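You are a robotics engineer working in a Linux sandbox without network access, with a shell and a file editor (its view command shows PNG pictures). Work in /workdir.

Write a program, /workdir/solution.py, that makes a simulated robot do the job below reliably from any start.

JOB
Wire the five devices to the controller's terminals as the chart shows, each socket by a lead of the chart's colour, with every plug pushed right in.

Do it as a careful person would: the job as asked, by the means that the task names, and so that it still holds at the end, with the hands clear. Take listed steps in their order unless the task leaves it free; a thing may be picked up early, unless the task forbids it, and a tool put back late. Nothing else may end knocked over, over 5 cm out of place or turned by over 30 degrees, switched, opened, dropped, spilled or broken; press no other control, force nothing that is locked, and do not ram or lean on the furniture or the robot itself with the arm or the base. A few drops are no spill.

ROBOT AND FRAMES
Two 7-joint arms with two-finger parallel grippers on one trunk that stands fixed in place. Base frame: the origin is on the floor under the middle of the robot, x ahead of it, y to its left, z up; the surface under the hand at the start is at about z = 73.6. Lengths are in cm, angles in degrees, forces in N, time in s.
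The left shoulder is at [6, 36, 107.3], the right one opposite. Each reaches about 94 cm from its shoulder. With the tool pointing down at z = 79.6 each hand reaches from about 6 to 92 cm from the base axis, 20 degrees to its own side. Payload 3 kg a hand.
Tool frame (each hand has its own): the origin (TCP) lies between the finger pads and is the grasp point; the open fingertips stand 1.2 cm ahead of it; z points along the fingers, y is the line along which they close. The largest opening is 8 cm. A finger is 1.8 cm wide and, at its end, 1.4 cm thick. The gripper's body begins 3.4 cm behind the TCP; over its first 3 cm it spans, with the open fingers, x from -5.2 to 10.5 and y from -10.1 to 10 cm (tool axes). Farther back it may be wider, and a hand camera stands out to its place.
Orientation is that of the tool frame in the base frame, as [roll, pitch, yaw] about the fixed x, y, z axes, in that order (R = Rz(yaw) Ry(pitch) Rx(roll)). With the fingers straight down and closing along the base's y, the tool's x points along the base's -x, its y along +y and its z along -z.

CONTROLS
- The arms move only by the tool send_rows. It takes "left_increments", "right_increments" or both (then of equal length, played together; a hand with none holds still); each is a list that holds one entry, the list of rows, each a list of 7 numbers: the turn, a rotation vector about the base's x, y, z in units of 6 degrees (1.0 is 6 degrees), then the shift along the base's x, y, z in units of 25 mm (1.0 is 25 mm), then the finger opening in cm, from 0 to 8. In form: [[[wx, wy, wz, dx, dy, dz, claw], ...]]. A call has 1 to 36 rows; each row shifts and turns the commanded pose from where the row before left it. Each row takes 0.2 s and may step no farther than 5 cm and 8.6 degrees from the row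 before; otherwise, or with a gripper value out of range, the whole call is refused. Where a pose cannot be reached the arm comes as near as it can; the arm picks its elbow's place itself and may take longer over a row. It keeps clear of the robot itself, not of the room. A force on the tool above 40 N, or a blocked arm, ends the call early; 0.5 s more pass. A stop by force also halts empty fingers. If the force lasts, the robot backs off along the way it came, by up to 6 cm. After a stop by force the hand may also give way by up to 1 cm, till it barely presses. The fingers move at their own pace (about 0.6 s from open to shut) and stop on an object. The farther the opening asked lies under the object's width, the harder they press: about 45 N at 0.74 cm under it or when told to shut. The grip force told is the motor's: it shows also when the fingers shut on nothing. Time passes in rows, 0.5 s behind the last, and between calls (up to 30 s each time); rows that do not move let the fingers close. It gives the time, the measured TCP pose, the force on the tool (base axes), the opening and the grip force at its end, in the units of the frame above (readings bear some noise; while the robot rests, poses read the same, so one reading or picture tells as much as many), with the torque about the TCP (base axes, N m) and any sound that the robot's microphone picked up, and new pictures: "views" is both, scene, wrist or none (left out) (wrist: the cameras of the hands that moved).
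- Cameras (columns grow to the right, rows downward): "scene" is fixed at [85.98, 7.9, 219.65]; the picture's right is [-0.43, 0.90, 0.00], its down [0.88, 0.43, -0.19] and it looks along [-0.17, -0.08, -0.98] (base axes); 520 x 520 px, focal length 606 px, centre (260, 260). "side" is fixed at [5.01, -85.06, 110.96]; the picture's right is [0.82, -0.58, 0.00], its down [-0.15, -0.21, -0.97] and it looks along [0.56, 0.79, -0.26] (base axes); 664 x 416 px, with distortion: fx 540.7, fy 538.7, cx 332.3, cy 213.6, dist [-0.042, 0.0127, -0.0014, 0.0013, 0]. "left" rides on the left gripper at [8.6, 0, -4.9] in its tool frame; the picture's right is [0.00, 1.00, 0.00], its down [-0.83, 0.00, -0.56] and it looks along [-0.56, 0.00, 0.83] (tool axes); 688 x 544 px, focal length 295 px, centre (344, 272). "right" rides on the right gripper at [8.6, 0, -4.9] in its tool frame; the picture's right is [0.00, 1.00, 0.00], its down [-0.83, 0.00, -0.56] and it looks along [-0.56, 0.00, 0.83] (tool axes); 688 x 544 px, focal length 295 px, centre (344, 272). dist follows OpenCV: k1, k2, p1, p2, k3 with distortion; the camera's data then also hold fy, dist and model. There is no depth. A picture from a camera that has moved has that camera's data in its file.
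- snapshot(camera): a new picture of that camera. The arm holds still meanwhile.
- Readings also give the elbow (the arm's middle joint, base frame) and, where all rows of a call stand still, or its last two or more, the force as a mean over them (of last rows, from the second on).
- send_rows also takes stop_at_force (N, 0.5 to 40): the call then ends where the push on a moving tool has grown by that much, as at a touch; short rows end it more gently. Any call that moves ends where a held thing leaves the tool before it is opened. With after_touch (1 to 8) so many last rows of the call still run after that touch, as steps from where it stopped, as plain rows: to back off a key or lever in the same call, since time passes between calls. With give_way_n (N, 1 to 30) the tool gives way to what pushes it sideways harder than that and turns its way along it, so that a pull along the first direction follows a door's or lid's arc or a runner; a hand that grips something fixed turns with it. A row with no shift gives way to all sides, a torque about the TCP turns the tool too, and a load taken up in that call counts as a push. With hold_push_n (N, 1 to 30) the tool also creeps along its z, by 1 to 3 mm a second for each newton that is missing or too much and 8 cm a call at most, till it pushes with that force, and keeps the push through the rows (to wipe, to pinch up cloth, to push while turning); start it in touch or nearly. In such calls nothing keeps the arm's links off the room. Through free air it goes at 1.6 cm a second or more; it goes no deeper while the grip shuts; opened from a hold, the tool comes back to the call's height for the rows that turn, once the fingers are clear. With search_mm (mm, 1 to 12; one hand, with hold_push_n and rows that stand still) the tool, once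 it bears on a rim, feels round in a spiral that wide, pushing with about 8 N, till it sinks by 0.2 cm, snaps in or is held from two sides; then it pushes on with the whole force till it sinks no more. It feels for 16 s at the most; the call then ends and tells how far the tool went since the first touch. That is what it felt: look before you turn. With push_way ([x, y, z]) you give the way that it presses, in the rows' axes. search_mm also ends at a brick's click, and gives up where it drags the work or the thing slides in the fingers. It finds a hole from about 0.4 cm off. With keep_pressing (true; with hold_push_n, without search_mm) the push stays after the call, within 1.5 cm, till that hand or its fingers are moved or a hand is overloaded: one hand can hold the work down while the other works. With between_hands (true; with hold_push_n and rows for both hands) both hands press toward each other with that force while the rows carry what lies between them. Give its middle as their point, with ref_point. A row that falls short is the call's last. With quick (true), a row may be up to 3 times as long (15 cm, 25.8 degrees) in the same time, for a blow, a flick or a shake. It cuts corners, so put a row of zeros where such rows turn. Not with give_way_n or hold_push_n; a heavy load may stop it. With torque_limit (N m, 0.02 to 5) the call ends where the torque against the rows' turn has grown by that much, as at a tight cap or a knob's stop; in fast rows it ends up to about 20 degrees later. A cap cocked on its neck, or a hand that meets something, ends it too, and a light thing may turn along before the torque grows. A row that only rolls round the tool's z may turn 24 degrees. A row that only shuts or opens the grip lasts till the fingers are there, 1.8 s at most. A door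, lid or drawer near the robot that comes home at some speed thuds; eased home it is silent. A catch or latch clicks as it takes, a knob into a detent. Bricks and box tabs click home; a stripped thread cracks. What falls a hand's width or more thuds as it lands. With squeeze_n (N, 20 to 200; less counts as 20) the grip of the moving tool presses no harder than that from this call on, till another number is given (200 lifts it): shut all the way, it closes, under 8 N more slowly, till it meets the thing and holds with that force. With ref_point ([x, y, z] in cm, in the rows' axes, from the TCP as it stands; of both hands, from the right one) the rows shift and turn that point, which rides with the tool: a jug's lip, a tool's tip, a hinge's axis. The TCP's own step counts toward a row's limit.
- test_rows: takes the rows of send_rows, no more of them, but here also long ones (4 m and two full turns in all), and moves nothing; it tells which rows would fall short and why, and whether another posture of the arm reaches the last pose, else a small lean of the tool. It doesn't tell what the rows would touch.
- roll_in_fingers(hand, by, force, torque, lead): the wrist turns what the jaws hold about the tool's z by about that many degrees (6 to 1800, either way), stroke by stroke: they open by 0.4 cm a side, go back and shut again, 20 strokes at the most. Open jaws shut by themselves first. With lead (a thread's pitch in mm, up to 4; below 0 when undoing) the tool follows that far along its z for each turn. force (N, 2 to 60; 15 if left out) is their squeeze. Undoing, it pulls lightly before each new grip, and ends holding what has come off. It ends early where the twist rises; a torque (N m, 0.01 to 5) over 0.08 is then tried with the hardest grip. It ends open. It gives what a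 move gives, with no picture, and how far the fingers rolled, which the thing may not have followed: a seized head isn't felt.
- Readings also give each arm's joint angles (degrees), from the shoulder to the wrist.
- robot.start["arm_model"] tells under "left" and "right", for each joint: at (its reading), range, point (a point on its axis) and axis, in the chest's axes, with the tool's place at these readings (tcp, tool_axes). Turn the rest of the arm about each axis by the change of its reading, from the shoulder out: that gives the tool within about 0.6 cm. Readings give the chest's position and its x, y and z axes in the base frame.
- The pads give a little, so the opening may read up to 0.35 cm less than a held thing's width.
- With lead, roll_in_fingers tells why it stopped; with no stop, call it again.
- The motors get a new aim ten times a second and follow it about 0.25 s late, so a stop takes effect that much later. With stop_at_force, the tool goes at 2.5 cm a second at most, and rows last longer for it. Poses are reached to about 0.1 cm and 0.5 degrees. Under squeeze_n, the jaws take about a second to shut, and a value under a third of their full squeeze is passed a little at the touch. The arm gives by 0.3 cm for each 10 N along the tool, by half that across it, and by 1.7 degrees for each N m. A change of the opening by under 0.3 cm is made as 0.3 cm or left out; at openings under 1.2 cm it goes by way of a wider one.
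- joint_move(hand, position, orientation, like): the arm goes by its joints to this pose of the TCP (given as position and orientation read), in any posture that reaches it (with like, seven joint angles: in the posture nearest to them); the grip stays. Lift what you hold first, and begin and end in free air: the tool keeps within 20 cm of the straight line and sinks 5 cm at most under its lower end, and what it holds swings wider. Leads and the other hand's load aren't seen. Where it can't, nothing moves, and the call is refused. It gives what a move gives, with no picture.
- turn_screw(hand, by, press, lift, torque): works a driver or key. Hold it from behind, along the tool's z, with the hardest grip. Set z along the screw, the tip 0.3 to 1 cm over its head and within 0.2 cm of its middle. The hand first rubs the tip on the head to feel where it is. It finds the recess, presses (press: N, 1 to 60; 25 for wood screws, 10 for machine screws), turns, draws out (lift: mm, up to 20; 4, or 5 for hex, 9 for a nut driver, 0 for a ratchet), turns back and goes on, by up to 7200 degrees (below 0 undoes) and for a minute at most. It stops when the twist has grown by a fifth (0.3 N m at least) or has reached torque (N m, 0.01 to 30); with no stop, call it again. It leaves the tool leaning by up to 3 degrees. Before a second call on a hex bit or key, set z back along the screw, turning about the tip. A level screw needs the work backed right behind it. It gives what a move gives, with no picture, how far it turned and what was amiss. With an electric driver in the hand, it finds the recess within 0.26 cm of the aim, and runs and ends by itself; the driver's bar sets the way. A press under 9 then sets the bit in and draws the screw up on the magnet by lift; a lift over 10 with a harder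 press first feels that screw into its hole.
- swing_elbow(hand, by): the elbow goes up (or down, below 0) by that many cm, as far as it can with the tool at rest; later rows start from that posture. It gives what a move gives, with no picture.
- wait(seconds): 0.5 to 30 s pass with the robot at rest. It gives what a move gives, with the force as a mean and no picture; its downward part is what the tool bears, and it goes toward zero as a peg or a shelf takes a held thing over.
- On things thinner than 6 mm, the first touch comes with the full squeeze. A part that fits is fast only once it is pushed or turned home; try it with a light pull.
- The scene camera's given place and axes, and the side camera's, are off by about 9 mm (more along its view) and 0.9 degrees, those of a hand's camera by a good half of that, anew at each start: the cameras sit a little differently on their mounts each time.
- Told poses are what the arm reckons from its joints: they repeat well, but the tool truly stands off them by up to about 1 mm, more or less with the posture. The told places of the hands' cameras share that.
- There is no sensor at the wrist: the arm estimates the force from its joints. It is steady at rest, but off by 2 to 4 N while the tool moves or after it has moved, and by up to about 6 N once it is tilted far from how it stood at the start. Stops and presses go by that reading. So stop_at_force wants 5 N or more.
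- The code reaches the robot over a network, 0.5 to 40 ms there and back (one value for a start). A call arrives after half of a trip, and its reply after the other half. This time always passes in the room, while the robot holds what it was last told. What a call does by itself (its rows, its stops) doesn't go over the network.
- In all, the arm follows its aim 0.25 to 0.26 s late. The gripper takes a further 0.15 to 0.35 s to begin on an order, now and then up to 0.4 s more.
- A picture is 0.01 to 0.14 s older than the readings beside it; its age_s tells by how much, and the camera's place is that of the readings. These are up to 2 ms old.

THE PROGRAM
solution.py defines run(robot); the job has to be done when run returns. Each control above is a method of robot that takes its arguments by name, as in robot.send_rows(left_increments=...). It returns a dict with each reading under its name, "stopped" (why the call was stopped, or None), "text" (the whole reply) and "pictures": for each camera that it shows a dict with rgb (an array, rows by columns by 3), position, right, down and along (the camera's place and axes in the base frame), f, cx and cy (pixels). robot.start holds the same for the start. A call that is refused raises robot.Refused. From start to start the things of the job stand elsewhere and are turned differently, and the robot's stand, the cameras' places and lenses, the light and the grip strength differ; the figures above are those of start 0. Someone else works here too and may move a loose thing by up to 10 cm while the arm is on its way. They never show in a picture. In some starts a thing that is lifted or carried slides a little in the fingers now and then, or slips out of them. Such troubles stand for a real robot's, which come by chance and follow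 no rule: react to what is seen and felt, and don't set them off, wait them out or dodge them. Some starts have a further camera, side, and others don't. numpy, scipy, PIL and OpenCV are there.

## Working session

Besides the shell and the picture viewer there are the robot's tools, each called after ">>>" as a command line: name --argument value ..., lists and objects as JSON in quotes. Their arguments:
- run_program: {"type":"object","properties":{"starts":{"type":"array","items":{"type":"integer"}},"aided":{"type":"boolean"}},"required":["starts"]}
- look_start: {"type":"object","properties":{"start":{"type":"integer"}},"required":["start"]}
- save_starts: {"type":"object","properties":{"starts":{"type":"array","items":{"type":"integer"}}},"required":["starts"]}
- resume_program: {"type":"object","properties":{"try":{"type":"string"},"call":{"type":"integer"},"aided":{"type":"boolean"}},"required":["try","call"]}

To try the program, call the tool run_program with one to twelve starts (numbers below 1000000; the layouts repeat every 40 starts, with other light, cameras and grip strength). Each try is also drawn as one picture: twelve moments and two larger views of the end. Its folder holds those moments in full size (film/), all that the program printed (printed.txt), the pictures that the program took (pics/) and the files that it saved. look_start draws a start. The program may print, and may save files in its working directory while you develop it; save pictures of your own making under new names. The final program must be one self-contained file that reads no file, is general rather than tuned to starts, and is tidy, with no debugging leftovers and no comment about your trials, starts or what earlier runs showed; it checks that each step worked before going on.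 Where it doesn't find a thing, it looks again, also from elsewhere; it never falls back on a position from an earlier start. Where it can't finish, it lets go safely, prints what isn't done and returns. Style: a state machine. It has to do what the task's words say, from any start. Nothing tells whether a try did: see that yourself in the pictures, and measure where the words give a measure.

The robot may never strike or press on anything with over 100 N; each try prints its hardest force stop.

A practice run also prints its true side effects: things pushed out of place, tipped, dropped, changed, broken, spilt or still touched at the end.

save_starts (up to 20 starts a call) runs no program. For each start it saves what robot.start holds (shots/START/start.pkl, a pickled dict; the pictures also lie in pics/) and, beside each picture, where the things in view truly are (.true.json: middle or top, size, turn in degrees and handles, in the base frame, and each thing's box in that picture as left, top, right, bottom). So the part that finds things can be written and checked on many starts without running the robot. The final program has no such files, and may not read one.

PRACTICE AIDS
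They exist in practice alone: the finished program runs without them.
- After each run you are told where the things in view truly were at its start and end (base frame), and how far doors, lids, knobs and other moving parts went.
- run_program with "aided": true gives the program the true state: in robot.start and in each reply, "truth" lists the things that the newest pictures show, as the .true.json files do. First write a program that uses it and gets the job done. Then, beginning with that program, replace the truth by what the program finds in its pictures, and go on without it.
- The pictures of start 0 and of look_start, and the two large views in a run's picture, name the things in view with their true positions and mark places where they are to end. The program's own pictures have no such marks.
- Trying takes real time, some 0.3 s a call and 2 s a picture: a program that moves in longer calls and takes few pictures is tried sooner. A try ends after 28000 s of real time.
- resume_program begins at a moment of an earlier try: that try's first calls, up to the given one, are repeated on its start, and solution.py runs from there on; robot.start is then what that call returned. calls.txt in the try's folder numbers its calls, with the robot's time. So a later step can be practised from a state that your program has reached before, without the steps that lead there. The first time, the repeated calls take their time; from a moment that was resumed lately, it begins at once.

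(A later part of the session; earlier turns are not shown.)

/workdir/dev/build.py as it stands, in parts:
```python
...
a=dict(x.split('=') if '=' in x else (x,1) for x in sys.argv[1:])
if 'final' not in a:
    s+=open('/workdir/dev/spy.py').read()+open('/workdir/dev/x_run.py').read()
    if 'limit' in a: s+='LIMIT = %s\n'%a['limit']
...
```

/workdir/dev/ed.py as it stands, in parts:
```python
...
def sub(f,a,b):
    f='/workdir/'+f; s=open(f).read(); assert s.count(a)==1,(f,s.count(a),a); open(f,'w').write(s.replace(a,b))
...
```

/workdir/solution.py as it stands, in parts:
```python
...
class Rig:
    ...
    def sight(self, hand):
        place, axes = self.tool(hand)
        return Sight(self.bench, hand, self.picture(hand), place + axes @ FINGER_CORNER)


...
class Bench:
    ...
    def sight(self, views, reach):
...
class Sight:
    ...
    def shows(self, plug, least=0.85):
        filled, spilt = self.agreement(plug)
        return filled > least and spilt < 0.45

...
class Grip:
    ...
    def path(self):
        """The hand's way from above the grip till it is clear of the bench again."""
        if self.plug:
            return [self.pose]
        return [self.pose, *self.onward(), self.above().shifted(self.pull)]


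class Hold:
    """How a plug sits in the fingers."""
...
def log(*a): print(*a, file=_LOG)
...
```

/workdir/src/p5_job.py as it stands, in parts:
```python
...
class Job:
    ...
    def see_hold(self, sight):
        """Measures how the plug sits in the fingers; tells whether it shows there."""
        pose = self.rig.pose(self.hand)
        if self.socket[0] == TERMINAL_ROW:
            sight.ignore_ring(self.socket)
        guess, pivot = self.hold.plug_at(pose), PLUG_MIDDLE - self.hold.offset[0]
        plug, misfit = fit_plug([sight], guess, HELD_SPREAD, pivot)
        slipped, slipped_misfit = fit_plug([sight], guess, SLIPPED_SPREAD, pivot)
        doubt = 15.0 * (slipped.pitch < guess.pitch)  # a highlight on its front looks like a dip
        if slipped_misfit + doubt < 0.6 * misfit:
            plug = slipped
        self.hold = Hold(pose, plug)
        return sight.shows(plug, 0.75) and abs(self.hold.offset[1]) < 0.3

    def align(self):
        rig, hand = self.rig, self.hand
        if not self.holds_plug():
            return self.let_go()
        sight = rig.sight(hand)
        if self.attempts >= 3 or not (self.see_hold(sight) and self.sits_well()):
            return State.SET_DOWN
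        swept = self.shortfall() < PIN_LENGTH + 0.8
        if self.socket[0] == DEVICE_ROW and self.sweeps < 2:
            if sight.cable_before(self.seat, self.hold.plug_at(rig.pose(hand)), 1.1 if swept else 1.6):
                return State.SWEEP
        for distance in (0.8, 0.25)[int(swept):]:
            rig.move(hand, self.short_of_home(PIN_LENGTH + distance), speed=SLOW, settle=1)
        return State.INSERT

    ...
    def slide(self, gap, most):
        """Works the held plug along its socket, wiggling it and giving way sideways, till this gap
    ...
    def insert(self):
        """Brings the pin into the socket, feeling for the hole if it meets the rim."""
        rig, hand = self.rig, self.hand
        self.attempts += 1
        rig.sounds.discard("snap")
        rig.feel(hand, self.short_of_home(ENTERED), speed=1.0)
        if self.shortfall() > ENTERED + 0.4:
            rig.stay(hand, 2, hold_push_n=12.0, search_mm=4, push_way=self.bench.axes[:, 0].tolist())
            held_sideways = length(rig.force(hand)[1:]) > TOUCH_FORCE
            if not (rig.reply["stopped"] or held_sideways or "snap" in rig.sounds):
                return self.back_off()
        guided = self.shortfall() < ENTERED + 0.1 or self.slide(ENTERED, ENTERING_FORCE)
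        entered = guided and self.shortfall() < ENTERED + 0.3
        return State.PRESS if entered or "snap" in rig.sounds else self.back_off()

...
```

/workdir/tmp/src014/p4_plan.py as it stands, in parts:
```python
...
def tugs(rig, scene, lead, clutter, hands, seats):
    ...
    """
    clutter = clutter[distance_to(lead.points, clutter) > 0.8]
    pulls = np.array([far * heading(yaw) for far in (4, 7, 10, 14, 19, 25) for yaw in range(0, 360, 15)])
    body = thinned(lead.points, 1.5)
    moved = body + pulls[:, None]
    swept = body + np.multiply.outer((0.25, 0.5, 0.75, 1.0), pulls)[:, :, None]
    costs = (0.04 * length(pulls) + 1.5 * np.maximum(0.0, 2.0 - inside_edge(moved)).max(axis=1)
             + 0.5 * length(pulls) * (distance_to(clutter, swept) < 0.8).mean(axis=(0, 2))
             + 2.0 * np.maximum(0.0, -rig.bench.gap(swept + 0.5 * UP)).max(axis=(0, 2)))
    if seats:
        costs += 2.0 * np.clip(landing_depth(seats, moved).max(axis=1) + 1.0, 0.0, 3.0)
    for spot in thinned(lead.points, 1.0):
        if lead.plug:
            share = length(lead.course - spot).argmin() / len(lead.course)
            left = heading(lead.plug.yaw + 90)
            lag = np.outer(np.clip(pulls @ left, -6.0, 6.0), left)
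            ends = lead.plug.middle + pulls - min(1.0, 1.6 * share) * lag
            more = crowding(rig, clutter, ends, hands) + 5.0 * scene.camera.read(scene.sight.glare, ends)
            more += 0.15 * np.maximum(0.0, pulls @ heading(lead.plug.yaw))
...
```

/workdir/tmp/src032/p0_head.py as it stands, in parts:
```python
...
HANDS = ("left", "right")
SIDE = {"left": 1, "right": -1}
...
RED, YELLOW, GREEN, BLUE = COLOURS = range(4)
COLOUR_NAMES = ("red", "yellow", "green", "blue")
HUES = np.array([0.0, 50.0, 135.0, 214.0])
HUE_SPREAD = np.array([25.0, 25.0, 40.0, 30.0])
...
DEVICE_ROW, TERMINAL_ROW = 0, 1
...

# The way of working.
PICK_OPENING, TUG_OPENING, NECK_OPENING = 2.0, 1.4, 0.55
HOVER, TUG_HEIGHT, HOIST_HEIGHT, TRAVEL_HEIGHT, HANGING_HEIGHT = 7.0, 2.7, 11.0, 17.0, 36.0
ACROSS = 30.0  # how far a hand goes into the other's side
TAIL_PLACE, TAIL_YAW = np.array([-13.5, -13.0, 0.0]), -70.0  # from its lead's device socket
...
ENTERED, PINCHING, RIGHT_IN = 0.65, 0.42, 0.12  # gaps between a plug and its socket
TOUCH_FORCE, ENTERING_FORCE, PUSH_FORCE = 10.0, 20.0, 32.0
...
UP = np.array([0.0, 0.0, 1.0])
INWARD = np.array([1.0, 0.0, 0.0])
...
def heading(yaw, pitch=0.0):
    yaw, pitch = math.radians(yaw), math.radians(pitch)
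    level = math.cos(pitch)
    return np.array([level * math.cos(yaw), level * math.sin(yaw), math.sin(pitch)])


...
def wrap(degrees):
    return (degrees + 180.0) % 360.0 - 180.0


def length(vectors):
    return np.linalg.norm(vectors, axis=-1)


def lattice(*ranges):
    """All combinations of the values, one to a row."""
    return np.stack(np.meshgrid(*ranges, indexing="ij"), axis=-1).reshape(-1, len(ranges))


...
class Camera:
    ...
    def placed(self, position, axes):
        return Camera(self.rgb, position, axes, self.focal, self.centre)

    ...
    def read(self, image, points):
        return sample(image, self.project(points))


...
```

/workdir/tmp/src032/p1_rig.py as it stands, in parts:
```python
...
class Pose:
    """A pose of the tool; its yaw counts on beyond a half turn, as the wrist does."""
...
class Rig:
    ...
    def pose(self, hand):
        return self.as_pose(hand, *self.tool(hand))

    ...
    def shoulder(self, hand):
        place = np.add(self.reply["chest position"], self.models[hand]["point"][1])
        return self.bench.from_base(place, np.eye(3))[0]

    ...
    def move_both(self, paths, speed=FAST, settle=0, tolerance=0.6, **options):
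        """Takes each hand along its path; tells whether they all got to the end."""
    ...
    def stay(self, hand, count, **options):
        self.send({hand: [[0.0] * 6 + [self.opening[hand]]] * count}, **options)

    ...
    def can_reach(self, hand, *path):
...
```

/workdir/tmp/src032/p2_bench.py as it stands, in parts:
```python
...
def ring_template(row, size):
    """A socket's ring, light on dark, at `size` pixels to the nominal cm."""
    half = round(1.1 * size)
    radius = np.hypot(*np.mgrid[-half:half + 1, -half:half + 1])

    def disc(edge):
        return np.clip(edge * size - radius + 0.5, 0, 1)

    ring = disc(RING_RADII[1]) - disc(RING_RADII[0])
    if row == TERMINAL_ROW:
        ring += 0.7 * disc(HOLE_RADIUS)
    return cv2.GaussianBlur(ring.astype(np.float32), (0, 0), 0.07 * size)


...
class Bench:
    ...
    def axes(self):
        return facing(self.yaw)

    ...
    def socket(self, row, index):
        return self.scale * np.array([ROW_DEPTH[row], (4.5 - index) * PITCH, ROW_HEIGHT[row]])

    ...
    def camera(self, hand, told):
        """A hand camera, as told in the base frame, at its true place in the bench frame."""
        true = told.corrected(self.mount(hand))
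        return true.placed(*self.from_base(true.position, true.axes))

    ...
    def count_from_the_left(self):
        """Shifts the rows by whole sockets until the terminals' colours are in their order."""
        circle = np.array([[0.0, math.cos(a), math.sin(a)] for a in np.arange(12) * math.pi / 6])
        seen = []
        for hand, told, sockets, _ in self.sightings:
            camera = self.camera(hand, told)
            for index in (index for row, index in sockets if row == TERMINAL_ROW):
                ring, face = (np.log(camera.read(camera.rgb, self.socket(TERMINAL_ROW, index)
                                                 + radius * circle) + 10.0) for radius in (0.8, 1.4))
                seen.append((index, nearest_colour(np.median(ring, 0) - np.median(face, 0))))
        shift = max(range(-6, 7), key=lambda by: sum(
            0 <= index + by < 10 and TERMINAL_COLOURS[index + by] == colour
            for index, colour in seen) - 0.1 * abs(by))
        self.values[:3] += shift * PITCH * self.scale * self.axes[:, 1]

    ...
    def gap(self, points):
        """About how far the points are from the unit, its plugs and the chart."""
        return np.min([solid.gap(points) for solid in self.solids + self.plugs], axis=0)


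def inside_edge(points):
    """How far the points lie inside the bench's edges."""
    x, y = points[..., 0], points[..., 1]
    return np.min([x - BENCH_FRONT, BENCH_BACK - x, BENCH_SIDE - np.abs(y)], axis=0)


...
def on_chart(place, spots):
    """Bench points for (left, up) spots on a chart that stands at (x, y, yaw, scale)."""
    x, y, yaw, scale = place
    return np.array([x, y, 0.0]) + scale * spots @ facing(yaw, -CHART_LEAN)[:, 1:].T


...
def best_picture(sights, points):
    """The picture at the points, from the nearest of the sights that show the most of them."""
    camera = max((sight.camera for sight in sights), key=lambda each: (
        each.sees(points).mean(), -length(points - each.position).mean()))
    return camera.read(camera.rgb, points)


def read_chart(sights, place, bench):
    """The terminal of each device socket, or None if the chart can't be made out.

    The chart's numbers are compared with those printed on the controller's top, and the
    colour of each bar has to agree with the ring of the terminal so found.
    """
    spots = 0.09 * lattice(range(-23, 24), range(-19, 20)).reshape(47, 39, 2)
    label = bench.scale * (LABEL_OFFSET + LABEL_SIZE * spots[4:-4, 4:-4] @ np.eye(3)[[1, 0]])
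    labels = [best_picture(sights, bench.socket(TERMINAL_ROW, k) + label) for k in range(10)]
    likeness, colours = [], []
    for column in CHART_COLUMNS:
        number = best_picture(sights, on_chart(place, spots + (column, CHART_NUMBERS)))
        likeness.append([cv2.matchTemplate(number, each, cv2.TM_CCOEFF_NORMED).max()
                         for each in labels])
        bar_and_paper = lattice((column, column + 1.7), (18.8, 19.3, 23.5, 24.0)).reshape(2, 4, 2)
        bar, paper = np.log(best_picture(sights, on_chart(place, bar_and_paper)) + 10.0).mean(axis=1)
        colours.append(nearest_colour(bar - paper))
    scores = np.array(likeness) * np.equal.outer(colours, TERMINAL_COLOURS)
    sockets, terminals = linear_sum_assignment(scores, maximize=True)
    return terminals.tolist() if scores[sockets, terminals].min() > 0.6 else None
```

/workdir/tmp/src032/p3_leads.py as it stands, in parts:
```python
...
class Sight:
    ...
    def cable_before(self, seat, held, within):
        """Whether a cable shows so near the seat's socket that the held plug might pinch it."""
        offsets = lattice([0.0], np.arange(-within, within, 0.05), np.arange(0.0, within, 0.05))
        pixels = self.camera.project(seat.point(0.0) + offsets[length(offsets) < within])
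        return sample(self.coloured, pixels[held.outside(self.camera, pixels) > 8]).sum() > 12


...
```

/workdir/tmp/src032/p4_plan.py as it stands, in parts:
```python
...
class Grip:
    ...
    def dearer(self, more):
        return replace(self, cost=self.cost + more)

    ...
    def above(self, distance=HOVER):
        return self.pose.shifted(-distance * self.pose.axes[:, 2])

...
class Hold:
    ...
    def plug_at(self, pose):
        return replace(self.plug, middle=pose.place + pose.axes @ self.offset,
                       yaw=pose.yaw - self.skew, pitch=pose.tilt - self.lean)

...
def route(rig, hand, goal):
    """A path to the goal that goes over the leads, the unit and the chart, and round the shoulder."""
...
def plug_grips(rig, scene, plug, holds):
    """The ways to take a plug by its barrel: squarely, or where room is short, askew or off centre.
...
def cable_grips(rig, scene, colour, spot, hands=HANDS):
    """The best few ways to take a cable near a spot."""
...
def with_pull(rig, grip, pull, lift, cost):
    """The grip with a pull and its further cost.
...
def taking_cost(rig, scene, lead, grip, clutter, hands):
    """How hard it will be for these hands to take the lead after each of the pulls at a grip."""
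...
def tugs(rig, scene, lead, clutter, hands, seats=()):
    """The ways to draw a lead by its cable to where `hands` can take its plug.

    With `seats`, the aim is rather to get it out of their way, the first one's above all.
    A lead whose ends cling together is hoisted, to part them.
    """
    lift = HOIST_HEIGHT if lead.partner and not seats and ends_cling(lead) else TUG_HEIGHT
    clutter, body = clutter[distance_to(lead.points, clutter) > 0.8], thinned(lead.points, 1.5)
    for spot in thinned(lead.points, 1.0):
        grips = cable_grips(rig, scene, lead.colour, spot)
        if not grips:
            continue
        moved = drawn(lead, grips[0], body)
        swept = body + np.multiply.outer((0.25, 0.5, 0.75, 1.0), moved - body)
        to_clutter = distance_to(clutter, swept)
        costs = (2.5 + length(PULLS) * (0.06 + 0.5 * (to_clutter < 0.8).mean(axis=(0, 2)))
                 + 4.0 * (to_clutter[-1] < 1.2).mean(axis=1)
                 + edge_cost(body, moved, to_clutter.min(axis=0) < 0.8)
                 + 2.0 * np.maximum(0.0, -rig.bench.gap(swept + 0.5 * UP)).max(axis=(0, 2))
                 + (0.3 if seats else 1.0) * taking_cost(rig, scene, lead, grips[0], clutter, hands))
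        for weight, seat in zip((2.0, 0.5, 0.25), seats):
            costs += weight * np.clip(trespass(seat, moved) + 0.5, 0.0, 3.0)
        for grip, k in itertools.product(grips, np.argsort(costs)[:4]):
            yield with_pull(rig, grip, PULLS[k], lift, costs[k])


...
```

```bash
cd /workdir && cat src/p3_leads.py; cat dev/ed.py
```

```text
# ---------------------------------------------------------------- plugs and cables

@dataclass(eq=False)
class Plug:
    """A plug, placed by the middle of its barrel; its pin points along yaw and pitch."""
    colour: int
    scale: float
    middle: np.ndarray
    yaw: float
    pitch: float = 0.0

    def point(self, behind):
        """The point on the axis that lies so many nominal cm behind the barrel's front."""
        along = self.scale * (PLUG_MIDDLE - np.asarray(behind))
        return self.middle + np.multiply.outer(along, heading(self.yaw, self.pitch))

    def moved(self, change, pivot):
        """The plug shifted ahead, left and up, and turned about a point so far behind its front."""
        yaw, pitch = self.yaw + change[3], self.pitch + change[4]
        arm = facing(yaw, pitch) @ (change[:3] + self.scale * (pivot - PLUG_MIDDLE) * INWARD)
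        return replace(self, middle=self.point(pivot) + arm, yaw=yaw, pitch=pitch)

    def drawn_back(self, distance):
        return replace(self, middle=self.middle - distance * heading(self.yaw, self.pitch))

    def footprint(self):
        """Points all round the plug, pin and neck included."""
        behind = np.arange(-PIN_LENGTH, PLUG_END, 0.2)
        radii = self.scale * np.interp(behind, *np.vstack([[-0.01, 0.2], BARREL, NECK[1]]).T)
        return np.vstack([self.point(behind) + np.outer(radii, heading(self.yaw + side))
                          for side in (90, -90)])

    def hulls(self, camera):
        """The outlines of barrel and neck in a picture."""
        angles = np.arange(16) * math.pi / 8
        circle = np.column_stack([np.cos(angles), np.sin(angles)])
        circle = self.scale * circle @ facing(self.yaw, self.pitch)[:, 1:].T
        for part in (BARREL, NECK):
            rings = self.point(part[:, 0])[:, None] + part[:, 1, None, None] * circle
            pixels = camera.project(rings).reshape(-1, 2)
            yield pixels[cv2.convexHull(pixels.astype(np.float32), returnPoints=False)[:, 0]]

    def outside(self, camera, pixels):
        """How many pixels each of `pixels` lies outside the plug's outline."""
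        distances = []
        for hull in self.hulls(camera):
            edges = np.roll(hull, -1, axis=0) - hull
            normals = edges[:, ::-1] * (1, -1) / np.maximum(length(edges), 1e-9)[:, None]
            distances.append((pixels @ normals.T - np.sum(normals * hull, axis=1)).max(axis=1))
        return np.min(distances, axis=0)


@dataclass(eq=False)
class Lead:
    """What shows of a loose lead; `plug` is the end to take first, where `course` begins."""
    colour: int
    points: np.ndarray
    plug: Plug = None
    partner: Plug = None
    course: np.ndarray = None


def footprints(plugs):
    return np.reshape([plug.footprint() for plug in plugs if plug], (-1, 3))


def curl(course):
    """How far a cable turns to the left about its middle."""
    turns = wrap(np.diff(bearing(np.diff(course, axis=0))))
    quarter = len(turns) // 4
    return turns[quarter:-quarter].sum()


def landing_place(seat):
    """Where a lead's free end is laid when its first plug goes to this seat."""
    return TAIL_PLACE + (0.0, seat.middle[1], 0.0)


class Sight:
    """A hand camera's picture, sorted into the leads' colours."""

    def __init__(self, bench, hand, told, fingertips):
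        self.bench, self.camera = bench, bench.camera(hand, told)
        self.cover = colour_cover(told.rgb, bench.grey[hand])
        self.coloured = self.cover.max(axis=0)
        self.finger_row = int(self.camera.project(fingertips)[1]) - 3
        bright = told.rgb[..., :2].min(axis=2) > np.clip(1.8 * bench.grey[hand].mean(), 170, 225)
        self.glare = cv2.blur(bright.astype(np.float32), (41, 41))
        self.pixels = np.stack(np.indices(self.coloured.shape)[::-1], axis=-1)

    def ignore_ring(self, socket):
        ring = self.bench.socket(*socket) + [1.1 * heading(90, angle) for angle in range(0, 360, 15)]
        cv2.fillConvexPoly(self.coloured, self.camera.project(ring).round().astype(np.int32), 2.0)

    def around(self, plug):
        """The pixels on and about a plug that no other colour hides, and their cover."""
        corners = np.vstack(list(plug.hulls(self.camera)))
        margin = 0.35 * self.camera.focal / max(self.camera.depth(plug.middle), 5.0) + 1
        left, top = np.maximum(corners.min(axis=0) - margin, 0).astype(int)
        right, bottom = np.maximum(corners.max(axis=0) + margin + 1, 0).astype(int)
        pixels = self.pixels[top:bottom, left:right].reshape(-1, 2)
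        own = self.cover[plug.colour, top:bottom, left:right].ravel()
        hidden = self.coloured[top:bottom, left:right].ravel() > own + 0.2
        front, end = self.camera.project(plug.point([0.0, PLUG_END]))
        keep = ~hidden & ((pixels - end) @ (front - end) > 0)
        keep &= plug.outside(self.camera, pixels) < margin
        return pixels[keep], own[keep]

    def agreement(self, plug):
        """The shares of the plug's outline that its colour fills, and that it spills over."""
        pixels, own = self.around(plug)
        outside = plug.outside(self.camera, pixels)
        inner, outer = own[outside < -0.7], own[outside > 1.2]
        barrel = next(plug.hulls(self.camera)).astype(np.float32)
        area = max(len(inner), 0.55 * cv2.contourArea(barrel), 1.0)
        return inner.sum() / area, outer.sum() / max(len(outer), 1)

    def shows(self, plug, least=0.85):
        filled, spilt = self.agreement(plug)
        return filled > least and spilt < 0.45

    def cable_before(self, seat, held, within):
        """Whether a cable shows so near the seat's socket that the held plug might pinch it."""
        offsets = lattice([0.0], np.arange(-within, within, 0.05), np.arange(0.0, within, 0.05))
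        pixels = self.camera.project(seat.point(0.0) + offsets[length(offsets) < within])
        return sample(self.coloured, pixels[held.outside(self.camera, pixels) > 8]).sum() > 12


def fit_plug(sights, guess, spread, pivot=PLUG_MIDDLE):
    """The plug within `spread` of the guess that fits the pictures best, and its misfit."""
    plug, change = guess, np.zeros(6)
    for softness in (2.0, 0.6) if spread[3] else (3.0, 1.5, 0.7, 0.7):
        patches = [(sight.camera, *sight.around(plug)) for sight in sights]

        def errors(values):
            moved, growth = guess.moved(values * spread, pivot), values[5] * spread[5]
            return np.concatenate([values] + [
                expit((growth - moved.outside(camera, pixels)) / softness) - own
                for camera, pixels, own in patches])

        fit = least_squares(errors, change, ftol=1e-3, max_nfev=15)
        change = fit.x
        plug = guess.moved(change * spread, pivot)
    return plug, fit.cost


class Scene:
    """What a sight shows of the leads that lie on the bench."""

    def __init__(self, sight, seated):
        self.sight, self.camera, self.bench = sight, sight.camera, sight.bench
        self.ground = self.camera.at_height(sight.pixels, 0.4)
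        near = length(self.ground - self.camera.position) < 2.0 * self.camera.position[2]
        open_view = ((inside_edge(self.ground) > 0) & near).astype(np.uint8)
        open_view[sight.finger_row:] = 0
        hulls = [self.camera.project(solid.corners) for solid in self.bench.solids]
        for hull in hulls + [hull for plug in seated for hull in plug.hulls(self.camera)]:
            cv2.fillConvexPoly(open_view, cv2.convexHull(hull.round().astype(np.int32)), 0)
        self.open_view = open_view.astype(np.float32)
        self.plugs = [plug for colour in COLOURS for plug in self.find_plugs(colour)]
        self.cables, self.cable_colours = self.cable_points()
        self.points = np.vstack([self.cables, footprints(self.plugs)])

    def rough_plugs(self, colour):
        """Places and yaws at which the colour has about a plug's shape, the likeliest first."""
        cover = self.sight.cover[colour]
        solid = cv2.morphologyEx(cover, cv2.MORPH_CLOSE, np.ones((2, 2))) * self.open_view > 0.5
        radius = cv2.distanceTransform(solid.astype(np.uint8), cv2.DIST_L2, 5)
        thick = radius * self.camera.depth(self.ground) / self.camera.focal > 0.42
        spots = self.camera.at_height(self.sight.pixels[thick], PLUG_RADIUS * self.bench.scale)
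        spots = thinned(spots, 0.2)[:1500]
        along = np.linspace(-1.2, 1.2, 5)
        template = ((0.4, along, (-0.35, 0.0, 0.35)), (0.15, (-2.7, -2.3, -1.9), [0.0]),
                    (-0.15, (2.2, 2.6), (-0.2, 0.2)), (-0.2, along, (-1.0, 1.0)),
                    (-0.1, (-2.7, -2.3), (-0.7, 0.7)))
        yaws = np.arange(-180.0, 180.0, 7.5)
        scores = 0.0
        for weight, ahead, left in template:
            offsets = [self.bench.scale * lattice(ahead, left, [0.0]) @ facing(y).T for y in yaws]
            scores += weight * self.camera.read(cover, spots[:, None, None] + offsets).mean(axis=2)
        best = scores.max(axis=1)
        return [(spots[k], yaws[scores[k].argmax()]) for k in np.argsort(-best) if best[k] > 0.3]

    def find_plugs(self, colour):
        plugs, tried = [], []
        for spot, yaw in self.rough_plugs(colour):
            if any(length(other.point([0.6, 1.6, 2.6]) - spot).min() < 0.85 for other in tried):
                continue
            guesses = [Plug(colour, self.bench.scale, spot, yaw + flip) for flip in (0.0, 180.0)]
            plug = max((fit_plug([self.sight], guess, LYING_SPREAD)[0] for guess in guesses),
                       key=lambda each: np.subtract(*self.sight.agreement(each)))
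            tried += [guesses[0], plug]
            if self.sight.shows(plug) and all(length(p.middle - plug.middle) > 0.8 for p in plugs):
                plugs.append(plug)
        return plugs

    def cable_points(self):
        """Bench points under all that is coloured and isn't one of the plugs, and their colours."""
        plugs = np.zeros(self.open_view.shape, np.uint8)
        for hull in (hull for plug in self.plugs for hull in plug.hulls(self.camera)):
            cv2.fillConvexPoly(plugs, hull.round().astype(np.int32), 1)
        cables = self.sight.coloured * self.open_view * (1 - cv2.dilate(plugs, np.ones((5, 5))))
        cables = ndimage.binary_opening(cables > 0.5, np.ones((2, 2)))
        points = thinned(self.camera.at_height(self.sight.pixels[cables], CABLE_RADIUS), 0.1)
        return points, np.argmax([self.camera.read(each, points) for each in self.sight.cover], axis=0)

    def hidden_share(self, plug, behind):
        """How much of the plug's top is covered by other colours, at these places along it."""
        others = np.delete(self.sight.cover, plug.colour, axis=0).max(axis=0)
        return self.camera.read(others, plug.point(behind)).mean()

    def cable_start(self, plug):
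        """Where the plug's cable seems to begin, on the bench, and its bearing there."""
        pixels = self.camera.project(plug.point([PLUG_END - 1.0, PLUG_END]))
        before, start = self.camera.at_height(pixels, CABLE_RADIUS)
        return start, bearing(start - before)

    def trace(self, plug, ends):
        """Follows a plug's cable by a beam search.

        Gives (cost, course) of the best way to each of the plugs in `ends` that was reached,
        and under None that of the best way of a cable's length that ends anywhere. Plugs
        that lie side by side are taken to be joined, at a high cost, even if that can't be seen.
        """
        step, unseen = 0.5, 0.2
        turns = np.array([-34.0, -18.0, -7.0, 0.0, 7.0, 18.0, 34.0])
        bare = 1 - np.maximum(self.sight.cover[plug.colour], 0.7 * self.sight.coloured)
        bare[self.camera.rgb[..., :2].min(axis=2) > 235] *= 0.4
        tolls = cv2.GaussianBlur(bare, (0, 0), 0.8) - unseen
        overhanging = (inside_edge(self.ground) < 0) & (tolls < 0) & (cv2.blur(bare, (15, 15)) > 0.4)
        tolls *= np.maximum(self.open_view, overhanging)
        start, way = self.cable_start(plug)
        courses, ways, costs = start[None, None], np.array([way]), np.zeros(1)
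        goals = [(end, *self.cable_start(end)) for end in ends if end is not plug]
        full = round(CABLE_LENGTH / step)
        found = {}
        for end, place, other in goals:
            if length(place - start) < 12.0 and abs(wrap(other - way)) < 60.0:
                bend = (start + place + 0.47 * CABLE_LENGTH * (heading(way) + heading(other))) / 2
                found[end] = 12.0, np.vstack([np.linspace(start, bend, full // 2, endpoint=False),
                                              np.linspace(bend, place, full // 2)])
        for count in range(1, round(1.3 * full)):
            parents = np.repeat(np.arange(len(ways)), len(turns))
            ways = np.add.outer(ways, turns).ravel()
            angles = np.radians(ways)
            heads = courses[parents, -1] + step * np.column_stack(
                [np.cos(angles), np.sin(angles), 0 * angles])
            costs = np.add.outer(costs, (turns / 45) ** 2).ravel()
            costs += unseen + self.camera.read(tolls, heads)
            order = np.argsort(costs)
            cells = (np.round(heads[:, :2] / 0.25) @ (1e3, 1e6) + np.round(wrap(ways) / 15))[order]
            keep = order[np.sort(np.unique(cells, return_index=True)[1])[:700]]
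            courses = np.concatenate([courses[parents[keep]], heads[keep, None]], axis=1)
            heads, ways, costs = heads[keep], ways[keep], costs[keep]
            if count == full:
                found[None] = costs[0], courses[0]
            for end, place, way in goals if count > 0.6 * full else []:
                arrived = np.flatnonzero((length(heads - place) < 0.5) & (abs(wrap(ways - way)) > 120))
                if len(arrived):
                    cost = costs[arrived[0]] + 0.5 * max(0, abs(count - full) - 0.12 * full)
                    if cost < found.get(end, (np.inf,))[0]:
                        found[end] = cost, courses[arrived[0]]
        return found

    def pair_off(self, colour, anchors):
        """Pairs off the ends of one colour: its lying plugs and the seated `anchors`.

        Gives for each end its partner, or None, and the course of its cable.
        """
        lying = [plug for plug in self.plugs if plug.colour == colour]
        traces = {end: self.trace(end, lying if end in anchors else lying + anchors)
                  for end in anchors + lying}

        def link(one, other):
            there = traces[one].get(other, (np.inf, None))
            back = traces.get(other, {}).get(one, (np.inf, None))
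            return there if there[0] <= back[0] else (back[0], back[1][::-1])

        def pairings(ends):
            if not ends:
                yield 0.0, {}
                return
            for other in [None] + ends[1:]:
                cost = link(ends[0], other)[0] if other else min(link(ends[0], None)[0], 8.0) + 2.0
                if other and ends[0] in anchors:
                    cost += 0.6 * max(0.0, length(other.middle - landing_place(ends[0])) - 5.0)
                for more, pairs in pairings([end for end in ends[1:] if end is not other]):
                    yield cost + more, {**pairs, ends[0]: other, other: ends[0]}

        pairs = min(pairings(list(traces)), key=lambda each: each[0])[1]
        return {end: (pairs[end], link(end, pairs[end])[1]) for end in traces}

    def loose_leads(self, colour, anchors, loops):
        """The loose leads of a colour.

        Of those that are plugged in, `anchors` holds the single plugs and `loops` the pairs.
        """
        rest = np.vstack([self.cables[self.cable_colours == colour],
                          footprints(plug for plug in self.plugs if plug.colour == colour)])
        leads = []
        pairs = self.pair_off(colour, anchors)
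        singles = sum(partner is None for partner, _ in pairs.values())
        for plug, (partner, course) in pairs.items():
            distances = distance_to(np.vstack([course, footprints([plug, partner])]), rest)
            points = rest[distances < 0.7]
            hanging = singles == 1 and (inside_edge(points) < 0.5).any()
            if plug in anchors or partner in anchors:
                rest = rest[distances > 1.0]
            elif len(points) and (hanging and not partner or curl(course) > (0 if partner else 90)):
                if partner or self.clear_of(loops, course).mean() > 0.1:
                    leads.append(Lead(colour, points, plug, partner, course))
        for lead in leads:
            rest = rest[distance_to(lead.points, rest) > 1.5]
        rest = thinned(rest[self.clear_of(loops, rest)], 0.3)
        if len(rest) > 1:
            groups = fclusterdata(rest, 2.5, "distance")
            leads += [Lead(colour, rest[groups == group])
                      for group, count in Counter(groups).items() if count > 25]
        return leads

    def clear_of(self, loops, points):
        """Whether no cable that hangs between these pairs of plugs could show at the points."""
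        pixels = self.camera.project(points)
        rays = np.array([self.camera.at_height(pixels, height) for height in (0, 3, 6, 9)])
        ends = np.reshape([[plug.point(PLUG_END) for plug in pair] for pair in loops], (-1, 2, 3))
        spans = length(rays[:, :, None, None] - ends).sum(axis=3)
        return (spans > CABLE_LENGTH - 0.5).all(axis=(0, 2))
import re
def sub(f,a,b):
    f='/workdir/'+f; s=open(f).read(); assert s.count(a)==1,(f,s.count(a),a); open(f,'w').write(s.replace(a,b))
def put(f,name,new):
    """replace a def (top-level or method) by new text"""
    f='/workdir/'+f; L=open(f).read().split('\n')
    k=[i for i,l in enumerate(L) if re.match(r'\s*(def|class) %s\b'%name,l)]
    ind=len(new)-len(new.lstrip(' '))
    if new: k=[i for i in k if len(L[i])-len(L[i].lstrip())==ind]
    assert len(k)==1,(name,k); i=k[0]; ind=len(L[i])-len(L[i].lstrip()); j=i+1
    while j<len(L) and (not L[j].strip() or len(L[j])-len(L[j].lstrip())>ind): j+=1
    if new:
        while not L[j-1].strip(): j-=1
    L[i:j]=new.rstrip('\n').split('\n') if new else []
    open(f,'w').write('\n'.join(L).rstrip('\n')+'\n')
```

```bash
cd /workdir && python3 - <<'E'
import sys; sys.path.insert(0,'dev')
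from ed import *
sub('src/p0_head.py','COLOUR_NAMES = ("red", "yellow", "green", "blue")\n','')
s=open('dev/x_run.py').read()
if 'COLOUR_NAMES =' not in s: open('dev/x_run.py','w').write('COLOUR_NAMES = ("red", "yellow", "green", "blue")\n'+s)
sub('src/p5_job.py','''        self.hold = Hold(pose, plug)
        return sight.shows(plug, 0.75) and abs(self.hold.offset[1]) < 0.3
''','''        self.hold = Hold(pose, plug)
        self.hold.offset[1] /= 2  # the jaws centre it about as surely as the camera sees it
        return sight.shows(plug, 0.75) and abs(self.hold.offset[1]) < 0.15
''')
sub('src/p5_job.py','''        """Brings the pin into the socket, feeling for the hole if it meets the rim."""
        rig, hand = self.rig, self.hand
        self.attempts += 1
''','''        """Brings the pin into the socket, feeling for the hole if it meets the rim.

        A socket may be tight, so each attempt pushes a little harder.
        """
        rig, hand, force = self.rig, self.hand, ENTERING_FORCE + 4.0 * self.attempts
        self.attempts += 1
''')
sub('src/p5_job.py','self.slide(ENTERED, ENTERING_FORCE)','self.slide(ENTERED, force)')
E
grep -n COLOUR_NAMES dev/*.py | cut -c1-100
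python3 dev/build.py final
python3 - <<'E'
import ast,re,collections
s=open('/workdir/solution.py').read(); t=ast.parse(s)
words=collections.Counter(re.findall(r'\w+',s))
names=set()
for n in ast.walk(t):
    if isinstance(n,(ast.FunctionDef,ast.ClassDef)): names.add(n.name)
    elif isinstance(n,ast.Name) and isinstance(n.ctx,ast.Store): names.add(n.id)
    elif isinstance(n,ast.alias): names.add(n.asname or n.name)
    elif isinstance(n,ast.Attribute) and isinstance(n.ctx,ast.Store): names.add(n.attr)
used={n.id for n in ast.walk(t) if isinstance(n,ast.Name) and isinstance(n.ctx,ast.Load)}|{n.attr for n in ast.walk(t) if isinstance(n,ast.Attribute) and isinstance(n.ctx,ast.Load)}
print('never read',sorted(names-used))
for f in ast.walk(t):
    if isinstance(f,ast.FunctionDef):
        st={n.id for n in ast.walk(f) if isinstance(n,ast.Name) and isinstance(n.ctx,ast.Store)}|{a.arg for a in f.args.args}
        ld={n.id for n in ast.walk(f) if isinstance(n,ast.Name) and isinstance(n.ctx,ast.Load)}
        if st-ld-{'_'}: print(f.name,st-ld-{'_'})
print(collections.Counter(min(len(l),110) for l in s.split('\n') if len(l)>99))
for i,l in enumerate(s.split('\n')):
    if len(l)>100: print(i+1,len(l),l)
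E
```

```text
dev/held_data.py:8:        D.append(dict(name='%s:%d'%(r,c),colour=S.COLOUR_NAMES.index(m[1]),socket
dev/x_run.py:1:COLOUR_NAMES = ("red", "yellow", "green", "blue")
dev/x_run.py:6:        log('   FIT', COLOUR_NAMES[p.colour], p.middle, 'y%.1f p%.1f' % (p.yaw, p.pit
dev/x_run.py:47:            log('==', state.name, _name(j.socket), 'try', j.tries[j.socket], *(('%s 
never read ['_', '__init__', '__post_init__', 'align', 'carry', 'choose', 'find_end', 'find_lead', 'finish', 'grasp', 'inspect', 'press', 'push_from_behind', 'release', 'run', 'set_down', 'survey', 'sweep', 'tug', 'unplug']
Counter({101: 12, 100: 10, 102: 9, 103: 5, 104: 3, 107: 1, 106: 1, 105: 1})
367 101         """Brings a twisted arm's elbow back up, if its hand is in free air; tells whether it did."""
568 101                                                  + radius * circle) + 10.0) for radius in (0.8, 1.4))
708 101         bar, paper = np.log(best_picture(sights, on_chart(place, bar_and_paper)) + 10.0).mean(axis=1)
806 101         ring = self.bench.socket(*socket) + [1.1 * heading(90, angle) for angle in range(0, 360, 15)]
919 103         return points, np.argmax([self.camera.read(each, points) for each in self.sight.cover], axis=0)
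944 101         overhanging = (inside_edge(self.ground) < 0) & (tolls < 0) & (cv2.blur(bare, (15, 15)) > 0.4)
972 103                 arrived = np.flatnonzero((length(heads - place) < 0.5) & (abs(wrap(ways - way)) > 120))
1055 101 PULLS = np.array([far * heading(yaw) for far in (4, 7, 10, 14, 19, 25) for yaw in range(0, 360, 15)])
1130 102     """A path to the goal that goes over the leads, the unit and the chart, and round the shoulder."""
1216 103     """How bad the spots are for taking a plug: near clutter, an edge or the unit, or hard to reach."""
1242 101     kinds = np.pad(scene.cable_colours, (0, len(near) - len(scene.cables)), constant_values=-1)[near]
1339 102     """The risk that each of the pulls takes a lead off the bench, or another that it pushes along."""
1364 101                  + (0.3 if seats else 1.0) * taking_cost(rig, scene, lead, grips[0], clutter, hands))
1401 107               (-2.4, 0.5, -2.1), (-2.4, 2.8, -2.1), (-2.4, 0.5, -2.1), (-2.4, -0.5, 0.0), (0.0, -0.5, 0.0))
1433 106     return f"terminal {index + 1}" if row == TERMINAL_ROW else f"device {index // 2 + 1}{'AB'[index % 2]}"
1447 102         self.first_views = iter(((-18, 17, 20, -15, 15), (-19, 19, 22, -25, 12), (-22, 16, 26, 0, 12),
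1448 104                                  (-16, 22, 19, -35, 15), (-12, 17, 22, -5, 15), (-20, 17, 20, -20, 15)))
1501 102         """Takes a folded arm out from its shoulder and turns its wrist back; tells whether it did."""
1529 102         """Looks at the bench from one place after another, till both hands' cameras show the unit."""
1531 105         self.rig.move_both({hand: [Pose([-18.0, 17.0 * SIDE[hand], 32.0], 0.0, 10.0)] for hand in HANDS})
1546 101                 on_tool[hand].append(told.placed((told.position - place) @ axes, axes.T @ told.axes))
1596 102         """The cost of holding a plug for the socket, by each able hand, lean and place on the barrel.
1614 104                 cost = 1.4 * math.tanh(strains[hand, lean]) + abs(behind - (2.2 if lean > 10 else 1.75))
1649 102             if self.rig.can_reach(grip.hand, *route(self.rig, grip.hand, grip.above()), *grip.path()):
1663 102             grips = [grip.dearer(4.0 * burdened) for grip in plug_grips(rig, scene, lead.plug, holds)]
1791 102                 grips += [with_pull(rig, grip, plan.pull, plan.lift, 9.0 + 0.6 * length(spot - place))
1891 103             if sight.cable_before(self.seat, self.hold.plug_at(rig.pose(hand)), 1.1 if swept else 1.6):
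1947 101             rig.stay(hand, 2, hold_push_n=12.0, search_mm=4, push_way=self.bench.axes[:, 0].tolist())
1961 101         """How far the socket's plug is seen to stand out; infinite if none shows in line with it."""
1969 104         """How far each seated plug stands out beyond the others, by most of the sights that show it."""
1984 103         """Lets go of the plug and looks whether it is right in; if in doubt, from other places too."""
1995 101         if RIGHT_IN < gap < np.inf or not snapped and (gap == np.inf or self.tries[self.socket] < 8):
```

```bash
cd /workdir && python3 - <<'E'
import sys; sys.path.insert(0,'dev')
from ed import *
P0,P1,P2,P3,P4,P5=['src/'+x for x in 'p0_head.py p1_rig.py p2_bench.py p3_leads.py p4_plan.py p5_job.py'.split()]
sub(P1,"""Brings a twisted arm's elbow back up, if its hand is in free air; tells whether it did.""","""Raises a twisted arm's elbow, if its hand is in free air; tells whether it did.""")
sub(P2,'''                ring, face = (np.log(camera.read(camera.rgb, self.socket(TERMINAL_ROW, index)
                                                 + radius * circle) + 10.0) for radius in (0.8, 1.4))
''','''                points = self.socket(TERMINAL_ROW, index) + np.multiply.outer((0.8, 1.4), circle)
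                ring, face = np.log(camera.read(camera.rgb, points) + 10.0)
''')
sub(P2,'''        bar_and_paper = lattice((column, column + 1.7), (18.8, 19.3, 23.5, 24.0)).reshape(2, 4, 2)
        bar, paper = np.log(best_picture(sights, on_chart(place, bar_and_paper)) + 10.0).mean(axis=1)
''','''        probes = lattice((column, column + 1.7), (18.8, 19.3, 23.5, 24.0)).reshape(2, 4, 2)
        bar, paper = np.log(best_picture(sights, on_chart(place, probes)) + 10.0).mean(axis=1)
''')
sub(P3,'''        ring = self.bench.socket(*socket) + [1.1 * heading(90, angle) for angle in range(0, 360, 15)]
''','''        ring = self.bench.socket(*socket) + [1.1 * heading(90, up) for up in range(0, 360, 15)]
''')
sub(P3,'''        return points, np.argmax([self.camera.read(each, points) for each in self.sight.cover], axis=0)
''','''        covers = [self.camera.read(cover, points) for cover in self.sight.cover]
        return points, np.argmax(covers, axis=0)
''')
sub(P3,'''        overhanging = (inside_edge(self.ground) < 0) & (tolls < 0) & (cv2.blur(bare, (15, 15)) > 0.4)
        tolls *= np.maximum(self.open_view, overhanging)
''','''        slender = (tolls < 0) & (cv2.blur(bare, (15, 15)) > 0.4)
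        overhanging = slender & (inside_edge(self.ground) < 0)
        tolls *= np.maximum(self.open_view, overhanging)
''')
sub(P3,'''                arrived = np.flatnonzero((length(heads - place) < 0.5) & (abs(wrap(ways - way)) > 120))
''','''                head_on = abs(wrap(ways - way)) > 120
                arrived = np.flatnonzero(head_on & (length(heads - place) < 0.5))
''')
sub(P4,'''PULLS = np.array([far * heading(yaw) for far in (4, 7, 10, 14, 19, 25) for yaw in range(0, 360, 15)])
''','''PULLS = np.array([far * heading(yaw) for far in (4, 7, 10, 14, 19, 25)
                  for yaw in range(0, 360, 15)])
''')
sub(P4,"A path to the goal that goes over the leads, the unit and the chart, and round the shoulder.","A path to the goal: over the leads, the unit and the chart, and round the shoulder.")
sub(P4,"How bad the spots are for taking a plug: near clutter, an edge or the unit, or hard to reach.","How bad the spots are for taking a plug, by clutter, edges, the unit and the reach.")
sub(P4,'''    kinds = np.pad(scene.cable_colours, (0, len(near) - len(scene.cables)), constant_values=-1)[near]
''','''    on_plugs = len(scene.points) - len(scene.cables)
    kinds = np.pad(scene.cable_colours, (0, on_plugs), constant_values=-1)[near]
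''')
sub(P4,"The risk that each of the pulls takes a lead off the bench, or another that it pushes along.","The risk that each pull takes a lead off the bench, or another that it pushes along.")
sub(P4,'''                 + 2.0 * np.maximum(0.0, -rig.bench.gap(swept + 0.5 * UP)).max(axis=(0, 2))
                 + (0.3 if seats else 1.0) * taking_cost(rig, scene, lead, grips[0], clutter, hands))
''','''                 + 2.0 * np.maximum(0.0, -rig.bench.gap(swept + 0.5 * UP)).max(axis=(0, 2)))
        costs += (0.3 if seats else 1.0) * taking_cost(rig, scene, lead, grips[0], clutter, hands)
''')
sub(P4,'''              (-2.4, 0.5, -2.1), (-2.4, 2.8, -2.1), (-2.4, 0.5, -2.1), (-2.4, -0.5, 0.0), (0.0, -0.5, 0.0))
''','''              (-2.4, 0.5, -2.1), (-2.4, 2.8, -2.1), (-2.4, 0.5, -2.1), (-2.4, -0.5, 0.0),
              (0.0, -0.5, 0.0))
''')
sub(P5,'''    return f"terminal {index + 1}" if row == TERMINAL_ROW else f"device {index // 2 + 1}{'AB'[index % 2]}"
''','''    if row == TERMINAL_ROW:
        return f"terminal {index + 1}"
    return f"device {index // 2 + 1}{'AB'[index % 2]}"
''')
sub(P5,'''        self.first_views = iter(((-18, 17, 20, -15, 15), (-19, 19, 22, -25, 12), (-22, 16, 26, 0, 12),
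                                 (-16, 22, 19, -35, 15), (-12, 17, 22, -5, 15), (-20, 17, 20, -20, 15)))
''','''        self.first_views = iter(FIRST_VIEWS)
''')
sub(P0,'''# The way of working.
''','''# The way of working.
FIRST_VIEWS = ((-18, 17, 20, -15, 15), (-19, 19, 22, -25, 12), (-22, 16, 26, 0, 12),
               (-16, 22, 19, -35, 15), (-12, 17, 22, -5, 15), (-20, 17, 20, -20, 15))
''')
sub(P5,"Takes a folded arm out from its shoulder and turns its wrist back; tells whether it did.","Stretches a folded arm and turns its wrist back; tells whether it did.")
sub(P5,"Looks at the bench from one place after another, till both hands' cameras show the unit.","Looks from one place after another, till both hands' cameras show the unit.")
sub(P5,'''        self.rig.move_both({hand: [Pose([-18.0, 17.0 * SIDE[hand], 32.0], 0.0, 10.0)] for hand in HANDS})
''','''        self.rig.move_both({hand: [Pose([-18.0, 17.0 * SIDE[hand], 32.0], 0.0, 10.0)]
                            for hand in HANDS})
''')
sub(P5,'''                on_tool[hand].append(told.placed((told.position - place) @ axes, axes.T @ told.axes))
''','''                mounted = told.placed((told.position - place) @ axes, axes.T @ told.axes)
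                on_tool[hand].append(mounted)
''')
sub(P5,"The cost of holding a plug for the socket, by each able hand, lean and place on the barrel.","The cost of holding a plug for the socket, by able hand, lean and place on the barrel.")
sub(P5,'''                cost = 1.4 * math.tanh(strains[hand, lean]) + abs(behind - (2.2 if lean > 10 else 1.75))
''','''                best = 2.2 if lean > 10 else 1.75
                cost = 1.4 * math.tanh(strains[hand, lean]) + abs(behind - best)
''')
sub(P5,'''            if self.rig.can_reach(grip.hand, *route(self.rig, grip.hand, grip.above()), *grip.path()):
''','''            path = route(self.rig, grip.hand, grip.above()) + grip.path()
            if self.rig.can_reach(grip.hand, *path):
''')
sub(P5,'''            grips = [grip.dearer(4.0 * burdened) for grip in plug_grips(rig, scene, lead.plug, holds)]
''','''            grips = [grip.dearer(4.0 * burdened)
                     for grip in plug_grips(rig, scene, lead.plug, holds)]
''')
sub(P5,'''                grips += [with_pull(rig, grip, plan.pull, plan.lift, 9.0 + 0.6 * length(spot - place))
                          for spot in spots
                          for grip in cable_grips(rig, scene, plan.colour, spot, [plan.hand])]
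''','''                for spot in spots:
                    cost = 9.0 + 0.6 * length(spot - place)
                    grips += [with_pull(rig, grip, plan.pull, plan.lift, cost)
                              for grip in cable_grips(rig, scene, plan.colour, spot, [plan.hand])]
''')
sub(P5,'''        if self.socket[0] == DEVICE_ROW and self.sweeps < 2:
            if sight.cable_before(self.seat, self.hold.plug_at(rig.pose(hand)), 1.1 if swept else 1.6):
''','''        if self.socket[0] == DEVICE_ROW and self.sweeps < 2:
            held = self.hold.plug_at(rig.pose(hand))
            if sight.cable_before(self.seat, held, 1.1 if swept else 1.6):
''')
sub(P5,'''            rig.stay(hand, 2, hold_push_n=12.0, search_mm=4, push_way=self.bench.axes[:, 0].tolist())
''','''            inward = self.bench.axes @ INWARD
            rig.stay(hand, 2, hold_push_n=12.0, search_mm=4, push_way=inward.tolist())
''')
sub(P5,"How far the socket's plug is seen to stand out; infinite if none shows in line with it.","How far the socket's plug is seen to stand out; infinite if none shows there.")
sub(P5,"How far each seated plug stands out beyond the others, by most of the sights that show it.","How far each seated plug stands out beyond the others, by most sights that show it.")
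sub(P5,"Lets go of the plug and looks whether it is right in; if in doubt, from other places too.","Lets go of the plug and looks whether it is right in; if in doubt, from elsewhere too.")
sub(P5,'''        if RIGHT_IN < gap < np.inf or not snapped and (gap == np.inf or self.tries[self.socket] < 8):
''','''        unconfirmed = not snapped and (gap == np.inf or self.tries[self.socket] < 8)
        if RIGHT_IN < gap < np.inf or unconfirmed:
''')
E
python3 dev/build.py final; awk 'length>100{print FILENAME": "FNR": "length}' solution.py; cat tmp/e0.py; python3 dev/build.py resume=32.42:156:1,32.42:216:1,32.42:64:1 extra=tmp/e0.py
```

```text
Job.finish = lambda self: State.DONE
('ALIGN', 'left', (1, 2), [-0.13, 0.0, 0.28], -0.1, -0.0)
/workdir/runs/032_start42 156 308.1
('ALIGN', 'left', (1, 2), [-0.2, 0.0, 0.47], 0.1, -0.0)
/workdir/runs/032_start42 216 437.5
('ALIGN', 'left', (1, 0), [-0.12, 0.0, 0.41], -0.1, -0.0)
/workdir/runs/032_start42 64 124.7
```

>>> resume_program --try "032_start42" --call 156

```text
start 42: the program ran to its end; ended at 506 s after 90 calls; force stops 0; side effects: none; picture: runs/033_start42/film.png
truly, at the start (base frame, cm): red patch lead middle [54.0, 26.4, 74.4]; red plug middle [48.6, 18.1, 74.7], turned 126.0 degrees; red plug middle [51.7, 16.8, 74.7], turned 8.0 degrees; red patch lead middle [71.6, 43.6, 74.7]; red plug middle [76.4, 34.7, 74.8], turned -48.0 degrees; red plug middle [79.3, 37.6, 74.7], turned 36.0 degrees; yellow patch lead middle [63.2, 34.7, 74.4]; yellow plug middle [59.1, 25.7, 74.7], turned 161.0 degrees; yellow plug middle [62.3, 24.8, 74.7], turned 151.0 degrees; yellow patch lead middle [51.5, -16.8, 74.4]; yellow plug middle [51.6, -6.4, 74.7], turned 148.0 degrees; yellow plug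 middle [55.2, -8.1, 74.7], turned 173.0 degrees; green patch lead middle [61.1, 43.3, 74.5]; green plug middle [57.0, 34.2, 74.7], turned -37.0 degrees; green plug middle [62.7, 33.6, 74.8], turned -90.0 degrees; green patch lead middle [62.6, -17.0, 74.4]
truly, at the end (base frame, cm): red patch lead middle [63.4, 20.6, 77.4]; red plug middle [71.7, 24.1, 84.2], turned -55.0 degrees; red plug middle [65.4, 23.5, 77.4], turned 100.0 degrees; red patch lead middle [71.6, 43.6, 74.7]; red plug middle [76.4, 34.7, 74.8], turned -48.0 degrees; red plug middle [79.3, 37.6, 74.7], turned 36.0 degrees; yellow patch lead middle [63.2, 34.7, 74.4]; yellow plug middle [59.1, 25.7, 74.7], turned 161.0 degrees; yellow plug middle [62.3, 24.8, 74.7], turned 151.0 degrees; yellow patch lead middle [60.9, 14.8, 80.4]; yellow plug middle [65.7, 19.8, 77.4], turned -87.0 degrees; yellow plug middle [72.4, 16.8, 84.1], turned 54.0 degrees; green patch lead middle [61.1, 43.3, 74.5]; green plug middle [57.0, 34.2, 74.7], turned -37.0 degrees; green plug middle [62.7, 33.6, 74.8], turned -90.0 degrees; green patch lead middle [62.6, -17.0, 74.4]
tries {'T2': 2} sounds {'snap'} clock 506.3 gaps {}
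```

>>> resume_program --try "032_start42" --call 216

```text
start 42: the program ran to its end; ended at 524 s after 41 calls; force stops 0; side effects: none; picture: runs/034_start42/film.png
truly, at the start (base frame, cm): red patch lead middle [54.0, 26.4, 74.4]; red plug middle [48.6, 18.1, 74.7], turned 126.0 degrees; red plug middle [51.7, 16.8, 74.7], turned 8.0 degrees; red patch lead middle [71.6, 43.6, 74.7]; red plug middle [76.4, 34.7, 74.8], turned -48.0 degrees; red plug middle [79.3, 37.6, 74.7], turned 36.0 degrees; yellow patch lead middle [63.2, 34.7, 74.4]; yellow plug middle [59.1, 25.7, 74.7], turned 161.0 degrees; yellow plug middle [62.3, 24.8, 74.7], turned 151.0 degrees; yellow patch lead middle [51.5, -16.8, 74.4]; yellow plug middle [51.6, -6.4, 74.7], turned 148.0 degrees; yellow plug middle [55.2, -8.1, 74.7], turned 173.0 degrees; green patch lead middle [61.1, 43.3, 74.5]; green plug middle [57.0, 34.2, 74.7], turned -37.0 degrees; green plug middle [62.7, 33.6, 74.8], turned -90.0 degrees; green patch lead middle [62.6, -17.0, 74.4]
truly, at the end (base frame, cm): red patch lead middle [63.4, 20.6, 77.4]; red plug middle [71.7, 24.1, 84.2], turned -55.0 degrees; red plug middle [65.4, 23.5, 77.4], turned 100.0 degrees; red patch lead middle [71.6, 43.6, 74.7]; red plug middle [76.4, 34.7, 74.8], turned -48.0 degrees; red plug middle [79.3, 37.6, 74.7], turned 36.0 degrees; yellow patch lead middle [63.2, 34.7, 74.4]; yellow plug middle [59.1, 25.7, 74.7], turned 161.0 degrees; yellow plug middle [62.3, 24.8, 74.7], turned 151.0 degrees; yellow patch lead middle [60.8, 14.9, 80.5]; yellow plug middle [65.7, 19.8, 77.4], turned -87.0 degrees; yellow plug middle [72.4, 16.8, 84.2], turned 49.0 degrees; green patch lead middle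 [61.1, 43.3, 74.5]; green plug middle [57.0, 34.2, 74.7], turned -37.0 degrees; green plug middle [62.7, 33.6, 74.8], turned -90.0 degrees; green patch lead middle [62.6, -17.0, 74.4]
tries {} sounds {'snap'} clock 524.4 gaps {}
```

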